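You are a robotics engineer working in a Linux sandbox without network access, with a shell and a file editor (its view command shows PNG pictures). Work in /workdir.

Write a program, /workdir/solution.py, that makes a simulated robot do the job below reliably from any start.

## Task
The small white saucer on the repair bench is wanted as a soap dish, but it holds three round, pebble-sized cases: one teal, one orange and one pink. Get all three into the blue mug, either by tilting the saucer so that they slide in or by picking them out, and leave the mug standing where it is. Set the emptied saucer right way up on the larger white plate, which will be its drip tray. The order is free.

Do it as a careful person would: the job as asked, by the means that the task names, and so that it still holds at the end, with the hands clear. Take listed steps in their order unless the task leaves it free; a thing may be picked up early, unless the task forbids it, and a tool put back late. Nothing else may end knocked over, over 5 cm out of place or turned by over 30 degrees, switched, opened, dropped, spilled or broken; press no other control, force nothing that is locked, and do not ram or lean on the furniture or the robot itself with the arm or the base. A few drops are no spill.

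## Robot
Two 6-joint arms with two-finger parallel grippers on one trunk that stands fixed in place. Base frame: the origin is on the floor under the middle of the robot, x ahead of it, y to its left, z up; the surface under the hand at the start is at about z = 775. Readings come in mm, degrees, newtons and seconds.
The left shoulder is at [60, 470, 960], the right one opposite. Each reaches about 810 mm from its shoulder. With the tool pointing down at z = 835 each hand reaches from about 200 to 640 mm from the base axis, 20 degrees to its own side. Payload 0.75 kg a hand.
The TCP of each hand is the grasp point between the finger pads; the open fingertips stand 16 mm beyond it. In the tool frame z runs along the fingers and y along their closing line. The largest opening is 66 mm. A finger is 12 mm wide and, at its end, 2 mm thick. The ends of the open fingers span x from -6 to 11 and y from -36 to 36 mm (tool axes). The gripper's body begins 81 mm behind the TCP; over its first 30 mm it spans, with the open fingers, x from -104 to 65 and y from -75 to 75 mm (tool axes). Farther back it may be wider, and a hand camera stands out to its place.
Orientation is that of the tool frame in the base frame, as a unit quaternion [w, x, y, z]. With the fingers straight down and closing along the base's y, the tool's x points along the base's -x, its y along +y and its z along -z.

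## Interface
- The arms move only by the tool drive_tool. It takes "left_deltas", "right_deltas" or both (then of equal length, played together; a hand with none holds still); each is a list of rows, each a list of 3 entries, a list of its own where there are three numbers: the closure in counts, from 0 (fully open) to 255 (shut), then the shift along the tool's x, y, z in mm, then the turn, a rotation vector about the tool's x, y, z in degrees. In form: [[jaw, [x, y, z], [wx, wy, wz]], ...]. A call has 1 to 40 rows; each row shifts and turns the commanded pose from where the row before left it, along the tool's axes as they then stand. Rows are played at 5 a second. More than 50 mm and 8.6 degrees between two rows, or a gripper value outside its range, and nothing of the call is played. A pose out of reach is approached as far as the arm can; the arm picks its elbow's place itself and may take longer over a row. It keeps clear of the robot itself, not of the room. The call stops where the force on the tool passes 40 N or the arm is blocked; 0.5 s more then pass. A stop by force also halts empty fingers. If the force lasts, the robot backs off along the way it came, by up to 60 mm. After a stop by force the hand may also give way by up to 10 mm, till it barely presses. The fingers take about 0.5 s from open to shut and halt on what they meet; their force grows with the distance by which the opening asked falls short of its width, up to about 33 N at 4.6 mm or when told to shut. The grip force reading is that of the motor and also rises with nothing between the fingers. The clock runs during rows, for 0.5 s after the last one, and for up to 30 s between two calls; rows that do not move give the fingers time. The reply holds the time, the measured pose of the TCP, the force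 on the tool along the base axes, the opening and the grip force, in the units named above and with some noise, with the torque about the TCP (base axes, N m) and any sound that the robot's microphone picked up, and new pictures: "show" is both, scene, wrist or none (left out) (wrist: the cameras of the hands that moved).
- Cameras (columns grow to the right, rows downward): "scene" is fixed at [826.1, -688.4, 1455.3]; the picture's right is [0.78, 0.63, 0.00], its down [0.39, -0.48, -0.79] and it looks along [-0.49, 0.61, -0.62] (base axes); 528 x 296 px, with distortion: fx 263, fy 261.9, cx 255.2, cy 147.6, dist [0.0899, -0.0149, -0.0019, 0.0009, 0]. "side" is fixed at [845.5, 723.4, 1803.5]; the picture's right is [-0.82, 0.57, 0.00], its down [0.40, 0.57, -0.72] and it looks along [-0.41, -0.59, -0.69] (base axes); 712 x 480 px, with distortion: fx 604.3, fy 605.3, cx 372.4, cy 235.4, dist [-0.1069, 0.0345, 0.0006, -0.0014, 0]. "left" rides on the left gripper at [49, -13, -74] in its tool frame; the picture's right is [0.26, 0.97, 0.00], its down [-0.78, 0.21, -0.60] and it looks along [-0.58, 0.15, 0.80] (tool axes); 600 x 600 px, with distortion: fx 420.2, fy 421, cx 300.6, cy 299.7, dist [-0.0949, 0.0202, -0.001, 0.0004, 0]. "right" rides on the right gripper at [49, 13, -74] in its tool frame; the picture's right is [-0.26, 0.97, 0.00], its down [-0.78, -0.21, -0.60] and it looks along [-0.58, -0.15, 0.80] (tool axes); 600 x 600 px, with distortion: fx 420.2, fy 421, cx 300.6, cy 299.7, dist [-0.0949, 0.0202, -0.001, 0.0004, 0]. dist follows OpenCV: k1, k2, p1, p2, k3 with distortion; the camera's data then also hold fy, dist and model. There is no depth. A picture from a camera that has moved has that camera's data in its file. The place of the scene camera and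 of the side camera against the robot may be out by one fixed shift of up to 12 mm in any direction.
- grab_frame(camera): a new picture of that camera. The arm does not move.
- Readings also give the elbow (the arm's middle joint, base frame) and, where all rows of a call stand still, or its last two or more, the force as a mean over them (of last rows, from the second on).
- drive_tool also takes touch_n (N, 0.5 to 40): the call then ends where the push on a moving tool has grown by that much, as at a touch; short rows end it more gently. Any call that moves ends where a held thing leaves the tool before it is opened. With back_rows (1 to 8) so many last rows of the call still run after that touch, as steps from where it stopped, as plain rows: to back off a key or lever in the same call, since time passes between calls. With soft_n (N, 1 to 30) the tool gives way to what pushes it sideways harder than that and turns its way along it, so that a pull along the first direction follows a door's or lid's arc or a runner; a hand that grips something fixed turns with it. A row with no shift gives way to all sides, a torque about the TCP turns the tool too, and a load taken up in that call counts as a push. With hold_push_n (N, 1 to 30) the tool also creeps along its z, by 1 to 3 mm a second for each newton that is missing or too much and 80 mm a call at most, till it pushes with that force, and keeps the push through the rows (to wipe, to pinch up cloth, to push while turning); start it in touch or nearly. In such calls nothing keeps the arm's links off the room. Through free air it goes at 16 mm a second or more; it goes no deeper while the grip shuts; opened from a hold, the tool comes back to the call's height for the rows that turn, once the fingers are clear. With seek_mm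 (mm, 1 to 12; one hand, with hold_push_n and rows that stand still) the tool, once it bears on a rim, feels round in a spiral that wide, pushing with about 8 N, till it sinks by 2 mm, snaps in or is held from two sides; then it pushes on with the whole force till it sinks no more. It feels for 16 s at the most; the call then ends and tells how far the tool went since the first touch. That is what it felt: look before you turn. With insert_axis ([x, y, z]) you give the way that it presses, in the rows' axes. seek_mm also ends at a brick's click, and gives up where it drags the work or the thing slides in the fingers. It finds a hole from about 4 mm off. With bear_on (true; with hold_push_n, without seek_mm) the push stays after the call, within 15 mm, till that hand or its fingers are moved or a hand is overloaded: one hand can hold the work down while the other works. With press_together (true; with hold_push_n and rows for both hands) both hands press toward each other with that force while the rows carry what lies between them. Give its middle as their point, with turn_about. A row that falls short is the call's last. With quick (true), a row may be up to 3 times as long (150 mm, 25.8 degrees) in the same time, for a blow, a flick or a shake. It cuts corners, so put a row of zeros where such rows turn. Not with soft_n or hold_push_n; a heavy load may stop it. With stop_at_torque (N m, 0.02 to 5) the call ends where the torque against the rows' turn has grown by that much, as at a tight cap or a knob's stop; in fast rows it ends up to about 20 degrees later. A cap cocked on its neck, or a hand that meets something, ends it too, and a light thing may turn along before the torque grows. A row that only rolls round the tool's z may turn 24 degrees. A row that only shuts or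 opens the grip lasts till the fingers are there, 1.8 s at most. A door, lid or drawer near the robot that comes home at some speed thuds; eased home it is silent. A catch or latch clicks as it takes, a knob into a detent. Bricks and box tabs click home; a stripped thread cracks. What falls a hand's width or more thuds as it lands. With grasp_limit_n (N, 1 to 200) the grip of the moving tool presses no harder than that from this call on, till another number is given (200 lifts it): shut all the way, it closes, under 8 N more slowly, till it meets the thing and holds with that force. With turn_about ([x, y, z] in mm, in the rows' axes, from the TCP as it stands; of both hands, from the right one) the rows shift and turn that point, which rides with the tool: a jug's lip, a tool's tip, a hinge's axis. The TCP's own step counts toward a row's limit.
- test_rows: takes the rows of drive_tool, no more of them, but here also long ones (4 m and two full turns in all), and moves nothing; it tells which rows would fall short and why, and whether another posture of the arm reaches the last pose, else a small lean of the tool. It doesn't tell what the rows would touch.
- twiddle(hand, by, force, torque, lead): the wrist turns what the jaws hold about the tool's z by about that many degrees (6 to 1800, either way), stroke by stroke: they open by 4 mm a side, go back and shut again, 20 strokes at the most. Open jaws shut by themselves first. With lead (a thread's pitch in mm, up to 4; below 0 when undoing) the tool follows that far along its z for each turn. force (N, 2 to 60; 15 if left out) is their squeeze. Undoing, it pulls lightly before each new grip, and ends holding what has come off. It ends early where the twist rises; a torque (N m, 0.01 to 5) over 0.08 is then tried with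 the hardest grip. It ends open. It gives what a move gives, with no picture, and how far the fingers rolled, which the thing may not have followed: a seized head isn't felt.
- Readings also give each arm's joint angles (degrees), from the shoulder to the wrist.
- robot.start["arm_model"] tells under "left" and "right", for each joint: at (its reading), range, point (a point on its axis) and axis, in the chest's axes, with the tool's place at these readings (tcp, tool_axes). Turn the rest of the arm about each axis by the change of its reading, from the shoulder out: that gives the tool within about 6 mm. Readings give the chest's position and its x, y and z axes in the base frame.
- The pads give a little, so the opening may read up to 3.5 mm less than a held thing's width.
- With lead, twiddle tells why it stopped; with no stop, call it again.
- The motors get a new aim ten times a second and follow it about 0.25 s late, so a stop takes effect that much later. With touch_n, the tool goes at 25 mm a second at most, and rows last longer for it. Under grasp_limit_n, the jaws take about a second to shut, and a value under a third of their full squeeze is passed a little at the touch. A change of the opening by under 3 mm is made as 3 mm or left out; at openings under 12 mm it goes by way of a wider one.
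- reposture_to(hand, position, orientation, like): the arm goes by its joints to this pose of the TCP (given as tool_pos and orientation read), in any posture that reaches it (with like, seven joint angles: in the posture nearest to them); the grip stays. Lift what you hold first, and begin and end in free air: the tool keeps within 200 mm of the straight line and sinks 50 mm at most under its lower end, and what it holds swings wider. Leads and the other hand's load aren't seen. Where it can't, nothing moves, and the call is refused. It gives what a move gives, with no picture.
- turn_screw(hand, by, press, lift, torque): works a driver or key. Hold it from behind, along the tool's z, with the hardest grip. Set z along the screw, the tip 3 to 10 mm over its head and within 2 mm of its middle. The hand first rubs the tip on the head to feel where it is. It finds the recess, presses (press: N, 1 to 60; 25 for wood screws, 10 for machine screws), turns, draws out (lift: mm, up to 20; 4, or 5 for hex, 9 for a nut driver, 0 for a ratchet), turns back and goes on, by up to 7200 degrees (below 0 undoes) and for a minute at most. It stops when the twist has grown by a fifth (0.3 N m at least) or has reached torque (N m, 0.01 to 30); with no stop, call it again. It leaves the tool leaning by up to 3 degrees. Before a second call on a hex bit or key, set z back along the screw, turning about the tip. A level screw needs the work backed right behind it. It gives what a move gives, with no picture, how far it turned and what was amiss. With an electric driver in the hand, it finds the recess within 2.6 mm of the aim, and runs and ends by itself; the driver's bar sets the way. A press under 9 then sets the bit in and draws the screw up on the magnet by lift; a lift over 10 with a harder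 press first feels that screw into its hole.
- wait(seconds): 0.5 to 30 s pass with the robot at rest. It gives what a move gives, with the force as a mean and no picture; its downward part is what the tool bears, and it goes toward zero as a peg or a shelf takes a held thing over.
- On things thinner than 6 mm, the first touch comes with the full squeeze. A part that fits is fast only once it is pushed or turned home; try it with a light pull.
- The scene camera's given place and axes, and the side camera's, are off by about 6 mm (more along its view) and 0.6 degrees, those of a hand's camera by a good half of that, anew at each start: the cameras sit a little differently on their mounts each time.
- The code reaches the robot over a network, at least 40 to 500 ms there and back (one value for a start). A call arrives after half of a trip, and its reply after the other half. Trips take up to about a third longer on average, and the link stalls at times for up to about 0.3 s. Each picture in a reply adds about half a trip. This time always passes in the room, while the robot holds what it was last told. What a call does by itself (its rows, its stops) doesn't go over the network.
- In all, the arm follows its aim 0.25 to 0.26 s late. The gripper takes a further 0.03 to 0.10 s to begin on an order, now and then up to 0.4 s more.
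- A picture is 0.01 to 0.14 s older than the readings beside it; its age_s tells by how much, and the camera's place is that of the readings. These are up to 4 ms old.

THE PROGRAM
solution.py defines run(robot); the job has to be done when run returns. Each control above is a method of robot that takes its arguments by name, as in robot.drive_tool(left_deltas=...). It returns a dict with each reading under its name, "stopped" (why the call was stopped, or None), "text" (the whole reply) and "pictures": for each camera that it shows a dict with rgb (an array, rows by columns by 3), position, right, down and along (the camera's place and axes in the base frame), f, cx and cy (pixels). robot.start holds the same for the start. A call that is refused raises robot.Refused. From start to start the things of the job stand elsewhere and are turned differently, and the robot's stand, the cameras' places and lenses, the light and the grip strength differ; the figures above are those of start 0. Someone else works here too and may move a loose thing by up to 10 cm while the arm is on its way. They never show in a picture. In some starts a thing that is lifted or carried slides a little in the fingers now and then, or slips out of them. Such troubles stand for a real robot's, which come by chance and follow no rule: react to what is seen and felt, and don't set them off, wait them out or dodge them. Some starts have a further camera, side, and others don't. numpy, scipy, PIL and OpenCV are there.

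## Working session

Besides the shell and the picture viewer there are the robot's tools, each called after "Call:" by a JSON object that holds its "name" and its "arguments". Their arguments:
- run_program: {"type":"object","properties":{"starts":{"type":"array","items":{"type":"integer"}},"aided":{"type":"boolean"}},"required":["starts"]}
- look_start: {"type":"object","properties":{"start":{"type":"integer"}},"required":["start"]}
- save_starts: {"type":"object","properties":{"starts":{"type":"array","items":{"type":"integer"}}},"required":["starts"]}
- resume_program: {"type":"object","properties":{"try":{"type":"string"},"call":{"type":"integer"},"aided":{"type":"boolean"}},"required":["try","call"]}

Start 0 reads:
time: 0.0
left_tool_pos: [278.7, 81.0, 1089.9]
left_orientation: [-0.003, 0.001, 1.0, 0.005]
left_force: [-0.3, 0.0, -0.4]
left_moment: [-0.01, -0.03, 0.0]
left_width: 66.0
left_finger_force: 0.0
left_joint angles: [60.6, 19.5, 0.0, 57.6, 0.1, 103.6, 60.5]
left_elbow: [136.8, 334.1, 1223.1]
right_tool_pos: [395.8, -279.5, 1056.5]
right_orientation: [-0.005, 0.0, 1.0, -0.002]
right_force: [1.9, 1.2, 0.8]
right_moment: [-0.01, -0.01, 0.02]
right_width: 66.0
right_finger_force: 0.2
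right_joint angles: [29.5, 5.6, 0.0, 83.7, 0.1, 91.3, 29.4]
right_elbow: [137.0, -427.0, 1253.0]
chest position: [-0.1, 0.1, 960.1]
chest axes: [[1.0, 0.0, 0.0], [0.0, 1.0, 0.0], [0.0, 0.0, 1.0]]
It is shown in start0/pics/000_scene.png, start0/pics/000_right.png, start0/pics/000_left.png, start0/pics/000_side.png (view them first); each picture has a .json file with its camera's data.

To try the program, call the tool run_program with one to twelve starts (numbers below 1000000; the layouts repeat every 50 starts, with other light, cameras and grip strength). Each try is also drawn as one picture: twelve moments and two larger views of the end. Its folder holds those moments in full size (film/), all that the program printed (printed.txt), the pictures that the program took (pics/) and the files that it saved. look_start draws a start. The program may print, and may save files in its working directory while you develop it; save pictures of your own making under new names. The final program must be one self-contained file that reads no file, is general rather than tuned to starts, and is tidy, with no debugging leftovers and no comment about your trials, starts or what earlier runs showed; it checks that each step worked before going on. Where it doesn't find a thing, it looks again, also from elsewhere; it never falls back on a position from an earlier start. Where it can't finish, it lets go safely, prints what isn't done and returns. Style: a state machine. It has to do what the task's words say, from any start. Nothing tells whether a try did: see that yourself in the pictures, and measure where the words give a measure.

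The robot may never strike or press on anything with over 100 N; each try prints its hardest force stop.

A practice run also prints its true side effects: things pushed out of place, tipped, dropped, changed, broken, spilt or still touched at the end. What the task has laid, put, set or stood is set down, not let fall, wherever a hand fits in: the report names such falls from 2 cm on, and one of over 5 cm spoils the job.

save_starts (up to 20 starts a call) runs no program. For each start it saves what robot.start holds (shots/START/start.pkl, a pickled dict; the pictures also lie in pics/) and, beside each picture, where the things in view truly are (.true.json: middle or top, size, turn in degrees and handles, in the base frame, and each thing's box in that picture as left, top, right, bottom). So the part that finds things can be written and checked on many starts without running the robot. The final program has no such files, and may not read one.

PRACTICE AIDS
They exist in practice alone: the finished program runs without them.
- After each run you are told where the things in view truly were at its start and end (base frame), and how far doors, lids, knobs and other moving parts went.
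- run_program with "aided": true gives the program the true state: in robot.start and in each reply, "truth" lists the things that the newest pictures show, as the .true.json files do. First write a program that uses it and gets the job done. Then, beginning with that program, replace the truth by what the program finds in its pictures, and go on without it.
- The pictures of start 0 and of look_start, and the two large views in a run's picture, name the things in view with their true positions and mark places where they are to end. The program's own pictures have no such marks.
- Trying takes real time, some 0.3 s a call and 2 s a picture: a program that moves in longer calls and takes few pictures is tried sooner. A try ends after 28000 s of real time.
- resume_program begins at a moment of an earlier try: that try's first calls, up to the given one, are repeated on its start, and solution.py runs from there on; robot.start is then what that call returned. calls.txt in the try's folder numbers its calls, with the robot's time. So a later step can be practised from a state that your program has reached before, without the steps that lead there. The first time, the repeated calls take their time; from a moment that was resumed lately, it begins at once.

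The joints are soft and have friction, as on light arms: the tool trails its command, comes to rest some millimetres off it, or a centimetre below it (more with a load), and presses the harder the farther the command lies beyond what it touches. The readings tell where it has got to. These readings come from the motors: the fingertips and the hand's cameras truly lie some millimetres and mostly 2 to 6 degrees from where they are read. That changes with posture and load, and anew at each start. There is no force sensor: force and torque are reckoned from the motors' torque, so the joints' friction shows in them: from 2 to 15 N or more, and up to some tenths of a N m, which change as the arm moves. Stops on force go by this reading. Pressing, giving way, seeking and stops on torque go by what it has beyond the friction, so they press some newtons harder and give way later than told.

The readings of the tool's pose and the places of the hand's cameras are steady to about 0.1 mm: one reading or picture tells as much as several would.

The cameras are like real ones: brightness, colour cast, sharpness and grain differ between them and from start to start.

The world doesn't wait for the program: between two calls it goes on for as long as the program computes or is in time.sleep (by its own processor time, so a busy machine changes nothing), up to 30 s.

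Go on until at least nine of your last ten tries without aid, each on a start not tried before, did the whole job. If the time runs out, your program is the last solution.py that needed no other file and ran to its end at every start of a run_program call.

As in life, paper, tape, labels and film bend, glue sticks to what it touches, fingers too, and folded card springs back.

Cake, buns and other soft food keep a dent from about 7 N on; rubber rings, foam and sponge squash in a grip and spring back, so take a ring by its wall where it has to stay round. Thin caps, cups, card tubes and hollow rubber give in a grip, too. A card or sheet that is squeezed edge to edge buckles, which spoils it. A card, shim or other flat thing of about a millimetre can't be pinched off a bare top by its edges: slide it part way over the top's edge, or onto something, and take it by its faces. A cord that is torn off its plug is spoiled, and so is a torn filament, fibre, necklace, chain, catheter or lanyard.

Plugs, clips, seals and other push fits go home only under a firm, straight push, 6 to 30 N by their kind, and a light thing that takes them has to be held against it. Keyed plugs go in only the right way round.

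```bash
cd /workdir; ls -laR . | head -60; cat start0/pics/*.json; nproc; free -g; python3 -V; pip list 2>/dev/null
```

```text
.:
total 16
drwxr-xr-x  4 agent agent 4096 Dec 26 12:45 .
drwxr-xr-x 22 root  root  4096 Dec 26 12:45 ..
drwxr-xr-x  2 agent agent 4096 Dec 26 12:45 pics
drwxr-xr-x  3 agent agent 4096 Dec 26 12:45 start0

./pics:
total 8
drwxr-xr-x 2 agent agent 4096 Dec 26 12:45 .
drwxr-xr-x 4 agent agent 4096 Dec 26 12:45 ..

./start0:
total 12
drwxr-xr-x 3 agent agent 4096 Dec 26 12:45 .
drwxr-xr-x 4 agent agent 4096 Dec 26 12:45 ..
drwxr-xr-x 2 agent agent 4096 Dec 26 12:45 pics

./start0/pics:
total 1800
drwxr-xr-x 2 agent agent   4096 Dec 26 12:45 .
drwxr-xr-x 3 agent agent   4096 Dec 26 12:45 ..
-rw-r--r-- 1 agent agent    271 Jan  1  1970 000_left.json
-rw-r--r-- 1 agent agent 499158 Jan  1  1970 000_left.png
-rw-r--r-- 1 agent agent    276 Jan  1  1970 000_right.json
-rw-r--r-- 1 agent agent 468005 Jan  1  1970 000_right.png
-rw-r--r-- 1 agent agent    272 Jan  1  1970 000_scene.json
-rw-r--r-- 1 agent agent 286788 Jan  1  1970 000_scene.png
-rw-r--r-- 1 agent agent    275 Jan  1  1970 000_side.json
-rw-r--r-- 1 agent agent 556699 Jan  1  1970 000_side.png
{"position": [231.3, 67.4, 1164.8], "right": [-0.2555, 0.9668, 0.0108], "down": [0.78, 0.1995, 0.5931], "along": [0.5712, 0.1601, -0.8051], "f": 420.2, "cx": 300.6, "cy": 299.7, "fy": 421.0, "dist": [-0.0949, 0.0202, -0.001, 0.0004, 0], "model": "radial", "age_s": 0.097}{"position": [348.7, -266.4, 1130.5], "right": [0.2548, 0.967, -0.0072], "down": [0.7822, -0.2018, 0.5895], "along": [0.5685, -0.1557, -0.8077], "f": 420.2, "cx": 300.6, "cy": 299.7, "fy": 421.0, "dist": [-0.0949, 0.0202, -0.001, 0.0004, 0], "model": "radial", "age_s": 0.079}{"position": [826.1, -688.4, 1455.3], "right": [0.7768, 0.6297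, 0.0], "down": [0.3901, -0.4812, -0.785], "along": [-0.4943, 0.6098, -0.6195], "f": 263.0, "cx": 255.2, "cy": 147.6, "fy": 261.9, "dist": [0.0899, -0.0149, -0.0019, 0.0009, 0], "model": "radial", "age_s": 0.1}{"position": [845.5, 723.4, 1803.5], "right": [-0.8225, 0.5688, 0.0], "down": [0.3951, 0.5714, -0.7193], "along": [-0.4091, -0.5917, -0.6947], "f": 604.3, "cx": 372.4, "cy": 235.4, "fy": 605.3, "dist": [-0.1069, 0.0345, 0.0006, -0.0014, 0], "model": "radial", "age_s": 0.109}2
               total        used        free      shared  buff/cache   available
Mem:               3           0           3           0           0           3
Swap:              0           0           0
Python 3.13.15
```

View /workdir/start0/pics/000_scene.png

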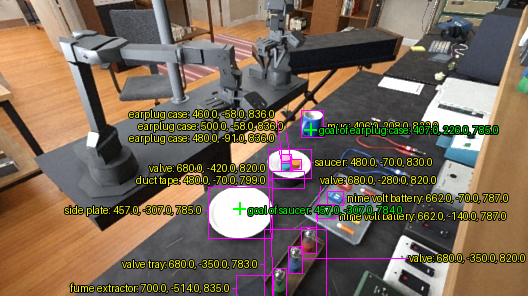

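View /workdir/start0/pics/000_right.png

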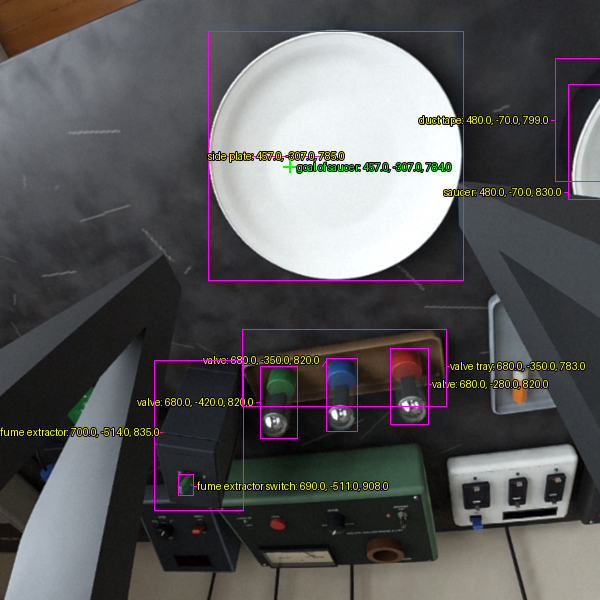

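View /workdir/start0/pics/000_left.png

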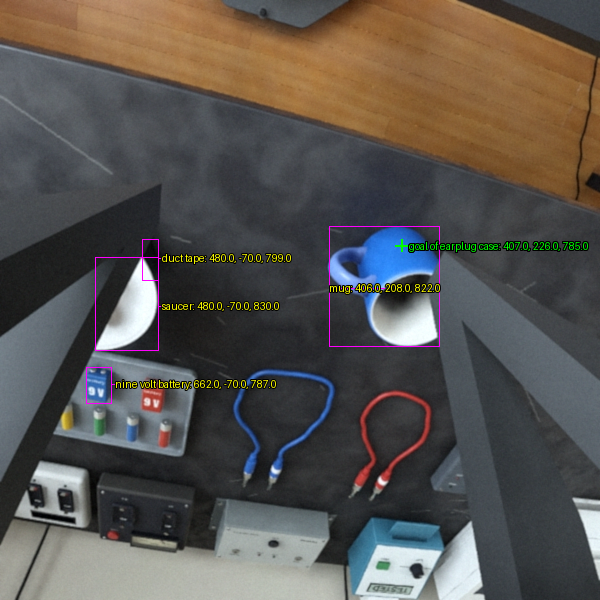

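View /workdir/start0/pics/000_side.png

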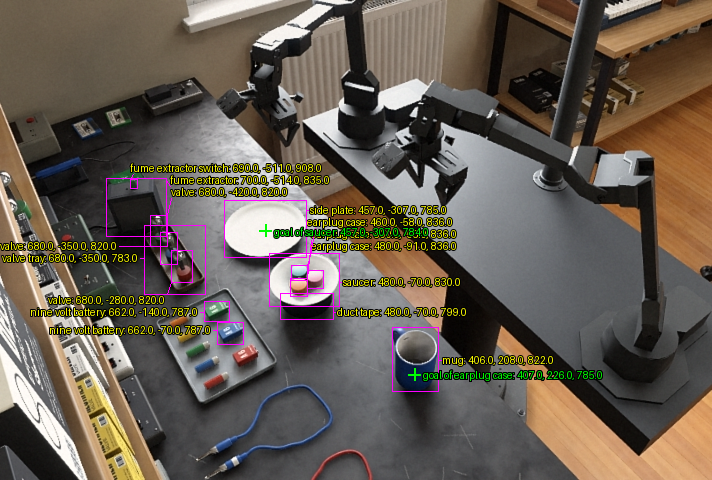

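Call:
{"name": "save_starts", "arguments": {"starts": [0,1,2,3,4,5,6,7,8,9,10,11,12,13,14,15,16,17,18,19]}}

```text
shots/0: start.pkl, pics/000_scene.true.json, pics/000_right.true.json, pics/000_left.true.json, pics/000_side.true.json
shots/1: start.pkl, pics/000_scene.true.json, pics/000_right.true.json, pics/000_left.true.json, pics/000_side.true.json
shots/2: start.pkl, pics/000_scene.true.json, pics/000_right.true.json, pics/000_left.true.json, pics/000_side.true.json
shots/3: start.pkl, pics/000_scene.true.json, pics/000_right.true.json, pics/000_left.true.json, pics/000_side.true.json
shots/4: start.pkl, pics/000_scene.true.json, pics/000_right.true.json, pics/000_left.true.json, pics/000_side.true.json
shots/5: start.pkl, pics/000_scene.true.json, pics/000_right.true.json, pics/000_left.true.json, pics/000_side.true.json
shots/6: start.pkl, pics/000_scene.true.json, pics/000_right.true.json, pics/000_left.true.json, pics/000_side.true.json
shots/7: start.pkl, pics/000_scene.true.json, pics/000_right.true.json, pics/000_left.true.json, pics/000_side.true.json
shots/8: start.pkl, pics/000_scene.true.json, pics/000_right.true.json, pics/000_left.true.json, pics/000_side.true.json
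shots/9: start.pkl, pics/000_scene.true.json, pics/000_right.true.json, pics/000_left.true.json, pics/000_side.true.json
shots/10: start.pkl, pics/000_scene.true.json, pics/000_right.true.json, pics/000_left.true.json, pics/000_side.true.json
shots/11: start.pkl, pics/000_scene.true.json, pics/000_right.true.json, pics/000_left.true.json, pics/000_side.true.json
shots/12: start.pkl, pics/000_scene.true.json, pics/000_right.true.json, pics/000_left.true.json, pics/000_side.true.json
shots/13: start.pkl, pics/000_scene.true.json, pics/000_right.true.json, pics/000_left.true.json, pics/000_side.true.json
shots/14: start.pkl, pics/000_scene.true.json, pics/000_right.true.json, pics/000_left.true.json, pics/000_side.true.json
shots/15: start.pkl, pics/000_scene.true.json, pics/000_right.true.json, pics/000_left.true.json, pics/000_side.true.json
shots/16: start.pkl, pics/000_scene.true.json, pics/000_right.true.json, pics/000_left.true.json, pics/000_side.true.json
shots/17: start.pkl, pics/000_scene.true.json, pics/000_right.true.json, pics/000_left.true.json, pics/000_side.true.json
shots/18: start.pkl, pics/000_scene.true.json, pics/000_right.true.json, pics/000_left.true.json, pics/000_side.true.json
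shots/19: start.pkl, pics/000_scene.true.json, pics/000_right.true.json, pics/000_left.true.json, pics/000_side.true.json
```

```bash
cd /workdir; ls; ls -R shots | head -40; python3 -c "import cv2, scipy, numpy; print(cv2.__version__, scipy.__version__, numpy.__version__)"; python3 -c "import matplotlib; print(matplotlib.__version__)"
```

```text
pics
shots
start0
shots:
0
1
10
11
12
13
14
15
16
17
18
19
2
3
4
5
6
7
8
9

shots/0:
pics
start.pkl

shots/0/pics:
000_left.json
000_left.png
000_left.true.json
000_right.json
000_right.png
000_right.true.json
000_scene.json
000_scene.png
000_scene.true.json
000_side.json
000_side.png
000_side.true.json

4.12.0 1.16.1 2.3.5Traceback (most recent call last):
  File "<string>", line 1, in <module>
    import matplotlib; print(matplotlib.__version__)
    ^^^^^^^^^^^^^^^^^
ModuleNotFoundError: No module named 'matplotlib'
```

```bash
cd /workdir; python3 -c "
import pickle, json, numpy as np
s=pickle.load(open('shots/0/start.pkl','rb'))
for k,v in s.items():
    if k=='pictures':
        for c,p in v.items(): print(c,{a:(b.shape if a=='rgb' else b) for a,b in p.items()})
    else: print(k,':',v)
"; cat shots/0/pics/000_side.true.json
```

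```text
stopped : None
text : time: 0.0
left_tool_pos: [278.7, 81.0, 1089.9]
left_orientation: [-0.003, 0.001, 1.0, 0.005]
left_force: [-0.3, 0.0, -0.4]
left_moment: [-0.01, -0.03, 0.0]
left_width: 66.0
left_finger_force: 0.0
left_joint angles: [60.6, 19.5, 0.0, 57.6, 0.1, 103.6, 60.5]
left_elbow: [136.8, 334.1, 1223.1]
right_tool_pos: [395.8, -279.5, 1056.5]
right_orientation: [-0.005, 0.0, 1.0, -0.002]
right_force: [1.9, 1.2, 0.8]
right_moment: [-0.01, -0.01, 0.02]
right_width: 66.0
right_finger_force: 0.2
right_joint angles: [29.5, 5.6, 0.0, 83.7, 0.1, 91.3, 29.4]
right_elbow: [137.0, -427.0, 1253.0]
chest position: [-0.1, 0.1, 960.1]
chest axes: [[1.0, 0.0, 0.0], [0.0, 1.0, 0.0], [0.0, 0.0, 1.0]]
time : 0.0
left_tool_pos : [278.7, 81.0, 1089.9]
left_orientation : [-0.003, 0.001, 1.0, 0.005]
left_force : [-0.3, 0.0, -0.4]
left_moment : [-0.01, -0.03, 0.0]
left_width : 66.0
left_finger_force : 0.0
left_joint angles : [60.6, 19.5, 0.0, 57.6, 0.1, 103.6, 60.5]
left_elbow : [136.8, 334.1, 1223.1]
right_tool_pos : [395.8, -279.5, 1056.5]
right_orientation : [-0.005, 0.0, 1.0, -0.002]
right_force : [1.9, 1.2, 0.8]
right_moment : [-0.01, -0.01, 0.02]
right_width : 66.0
right_finger_force : 0.2
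right_joint angles : [29.5, 5.6, 0.0, 83.7, 0.1, 91.3, 29.4]
right_elbow : [137.0, -427.0, 1253.0]
chest position : [-0.1, 0.1, 960.1]
chest axes : [[1.0, 0.0, 0.0], [0.0, 1.0, 0.0], [0.0, 0.0, 1.0]]
scene {'position': array([ 826.1, -688.4, 1455.3]), 'right': array([0.7768, 0.6297, 0.    ]), 'down': array([ 0.3901, -0.4812, -0.785 ]), 'along': array([-0.4943,  0.6098, -0.6195]), 'f': 263.0, 'cx': 255.2, 'cy': 147.6, 'fy': 261.9, 'dist': array([ 0.0899, -0.0149, -0.0019,  0.0009,  0.    ]), 'model': 'radial', 'age_s': 0.1, 'rgb': (296, 528, 3)}
right {'position': array([ 348.7, -266.4, 1130.5]), 'right': array([ 0.2548,  0.967 , -0.0072]), 'down': array([ 0.7822, -0.2018,  0.5895]), 'along': array([ 0.5685, -0.1557, -0.8077]), 'f': 420.2, 'cx': 300.6, 'cy': 299.7, 'fy': 421.0, 'dist': array([-0.0949,  0.0202, -0.001 ,  0.0004,  0.    ]), 'model': 'radial', 'age_s': 0.079, 'rgb': (600, 600, 3)}
left {'position': array([ 231.3,   67.4, 1164.8]), 'right': array([-0.2555,  0.9668,  0.0108]), 'down': array([0.78  , 0.1995, 0.5931]), 'along': array([ 0.5712,  0.1601, -0.8051]), 'f': 420.2, 'cx': 300.6, 'cy': 299.7, 'fy': 421.0, 'dist': array([-0.0949,  0.0202, -0.001 ,  0.0004,  0.    ]), 'model': 'radial', 'age_s': 0.097, 'rgb': (600, 600, 3)}
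side {'position': array([ 845.5,  723.4, 1803.5]), 'right': array([-0.8225,  0.5688,  0.    ]), 'down': array([ 0.3951,  0.5714, -0.7193]), 'along': array([-0.4091, -0.5917, -0.6947]), 'f': 604.3, 'cx': 372.4, 'cy': 235.4, 'fy': 605.3, 'dist': array([-0.1069,  0.0345,  0.0006, -0.0014,  0.    ]), 'model': 'radial', 'age_s': 0.109, 'rgb': (480, 712, 3)}
arm_model : {'left': {'at': [60.63, 19.52, 0.0, 57.59, 0.06, 103.6, 60.54], 'range': [[-175.0, 175.0], [-104.0, 70.0], [0.0, 0.0], [2.0, 178.0], [-175.0, 175.0], [-105.0, 126.0], [-175.0, 175.0]], 'point': [[60.0, 470.0, -48.0], [60.0, 470.0, 0.0], [60.0, 470.0, 0.0], [136.7, 333.7, 262.8], [232.3, 163.8, 307.4], [280.1, 78.8, 329.7], [279.4, 79.9, 225.0]], 'axis': [[0.0, 0.0, -1.0], [0.8715, 0.4904, 0.0], [0.0, 0.0, 0.0], [0.8715, 0.4904, 0.0], [-0.4781, 0.8495, -0.223], [0.8716, 0.4902, -0.0011], [0.0071, -0.0104, 0.9999]], 'slides': [False, False, False, False, False, False, False], 'tcp': [278.8, 80.9, 130.0], 'tool_axes': [[-1.0, 0.001, 0.0063], [0.0011, 0.9999, 0.0104], [-0.0063, 0.0104, -0.9999]]}, 'right': {'at': [29.5, 5.56, 0.0, 83.74, 0.13, 91.32, 29.43], 'range': [[-175.0, 175.0], [-104.0, 70.0], [0.0, 0.0], [2.0, 178.0], [-175.0, 175.0], [-105.0, 126.0], [-175.0, 175.0]], 'point': [[60.0, -470.0, -48.1], [60.0, -470.0, 0.0], [60.0, -470.0, 0.0], [136.9, -426.5, 292.8], [310.9, -328.0, 295.2], [398.0, -278.8, 296.5], [396.9, -279.1, 191.7]], 'axis': [[0.0, 0.0, 1.0], [-0.4924, 0.8704, 0.0], [0.0, 0.0, 0.0], [-0.4924, 0.8704, 0.0], [0.8703, 0.4924, 0.0121], [-0.4924, 0.8703, 0.0023], [-0.0106, -0.0034, -0.9999]], 'slides': [False, False, False, False, False, False, False], 'tcp': [395.9, -279.5, 96.7], 'tool_axes': [[-1.0, -0.0004, 0.0098], [-0.0005, 1.0, -0.0034], [-0.0098, -0.0034, -0.9999]]}}
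{"time_s": 0.0, "things": [{"name": "earplug case", "centre": [480.0, -91.0, 836.0], "size": [36.0, 36.0, 20.0], "yaw": -90.0, "tilt": 0, "foot_top_z": [826.0, 846.0], "box": [291, 265, 307, 280]}, {"name": "mug", "centre": [406.0, 208.0, 822.0], "size": [116.0, 78.0, 95.0], "yaw": -94.0, "tilt": 0, "foot_top_z": [775.0, 870.0], "handles": [[402.0, 155.0, 830.0]], "box": [392, 327, 438, 391]}, {"name": "earplug case", "centre": [500.0, -58.0, 836.0], "size": [36.0, 36.0, 20.0], "yaw": -90.0, "tilt": 0, "foot_top_z": [826.0, 846.0], "box": [290, 278, 307, 296]}, {"name": "earplug case", "centre": [460.0, -58.0, 836.0], "size": [36.0, 36.0, 20.0], "yaw": -90.0, "tilt": 0, "foot_top_z": [826.0, 846.0], "box": [307, 270, 323, 288]}, {"name": "saucer", "centre": [480.0, -70.0, 830.0], "size": [150.0, 148.0, 20.0], "yaw": -90.0, "tilt": 0, "foot_top_z": [820.0, 840.0], "box": [269, 253, 339, 306]}, {"name": "side plate", "centre": [457.0, -307.0, 785.0], "size": [200.0, 197.0, 20.0], "yaw": -71.0, "tilt": 0, "foot_top_z": [775.0, 795.0], "box": [224, 200, 306, 257]}, {"name": "duct tape", "centre": [480.0, -70.0, 799.0], "size": [115.0, 115.0, 48.0], "yaw": -90.0, "tilt": 0, "foot_top_z": [775.0, 823.0], "box": [280, 293, 333, 319]}, {"name": "valve", "centre": [680.0, -280.0, 820.0], "size": [32.0, 32.0, 83.0], "yaw": -90.0, "tilt": 0, "foot_top_z": [779.0, 862.0], "box": [171, 250, 192, 282]}, {"name": "valve", "centre": [680.0, -350.0, 820.0], "size": [32.0, 32.0, 83.0], "yaw": -90.0, "tilt": 0, "foot_top_z": [779.0, 862.0], "box": [160, 232, 177, 264]}, {"name": "valve", "centre": [680.0, -420.0, 820.0], "size": [32.0, 32.0, 83.0], "yaw": -90.0, "tilt": 0, "foot_top_z": [779.0, 862.0], "box": [150, 215, 167, 246]}, {"name": "fume extractor switch", "centre": [690.0, -511.0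, 908.0], "handles": [[690.0, -512.0, 912.0]], "moves": "turns", "axis": [-0.94, 0.34, 0.0], "pivot": [692.0, -508.0, 897.0], "now": -0.0, "shut_open": [0.0, 36.0], "box": [130, 179, 137, 188]}, {"name": "valve tray", "centre": [680.0, -350.0, 783.0], "size": [220.0, 70.0, 16.0], "yaw": -90.0, "tilt": 0, "foot_top_z": [775.0, 791.0], "box": [144, 225, 205, 294]}, {"name": "nine volt battery", "centre": [662.0, -140.0, 787.0], "size": [26.0, 17.0, 48.0], "yaw": -90.0, "tilt": 90, "foot_top_z": [779.0, 796.0], "box": [204, 301, 229, 321]}, {"name": "nine volt battery", "centre": [662.0, -70.0, 787.0], "size": [26.0, 17.0, 48.0], "yaw": -90.0, "tilt": 90, "foot_top_z": [779.0, 796.0], "box": [217, 322, 243, 344]}, {"name": "fume extractor", "centre": [700.0, -514.0, 835.0], "size": [110.0, 60.0, 120.0], "yaw": -20.0, "tilt": 0, "foot_top_z": [775.0, 895.0], "box": [106, 178, 166, 236]}]}
```

Call:
{"name": "save_starts", "arguments": {"starts": [20,21,22,23,24,25,26,27,28,29]}}

```text
shots/20: start.pkl, pics/000_scene.true.json, pics/000_right.true.json, pics/000_left.true.json, pics/000_side.true.json
shots/21: start.pkl, pics/000_scene.true.json, pics/000_right.true.json, pics/000_left.true.json, pics/000_side.true.json
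shots/22: start.pkl, pics/000_scene.true.json, pics/000_right.true.json, pics/000_left.true.json, pics/000_side.true.json
shots/23: start.pkl, pics/000_scene.true.json, pics/000_right.true.json, pics/000_left.true.json, pics/000_side.true.json
shots/24: start.pkl, pics/000_scene.true.json, pics/000_right.true.json, pics/000_left.true.json, pics/000_side.true.json
shots/25: start.pkl, pics/000_scene.true.json, pics/000_right.true.json, pics/000_left.true.json, pics/000_side.true.json
shots/26: start.pkl, pics/000_scene.true.json, pics/000_right.true.json, pics/000_left.true.json, pics/000_side.true.json
shots/27: start.pkl, pics/000_scene.true.json, pics/000_right.true.json, pics/000_left.true.json, pics/000_side.true.json
shots/28: start.pkl, pics/000_scene.true.json, pics/000_right.true.json, pics/000_left.true.json, pics/000_side.true.json
shots/29: start.pkl, pics/000_scene.true.json, pics/000_right.true.json, pics/000_left.true.json, pics/000_side.true.json
```

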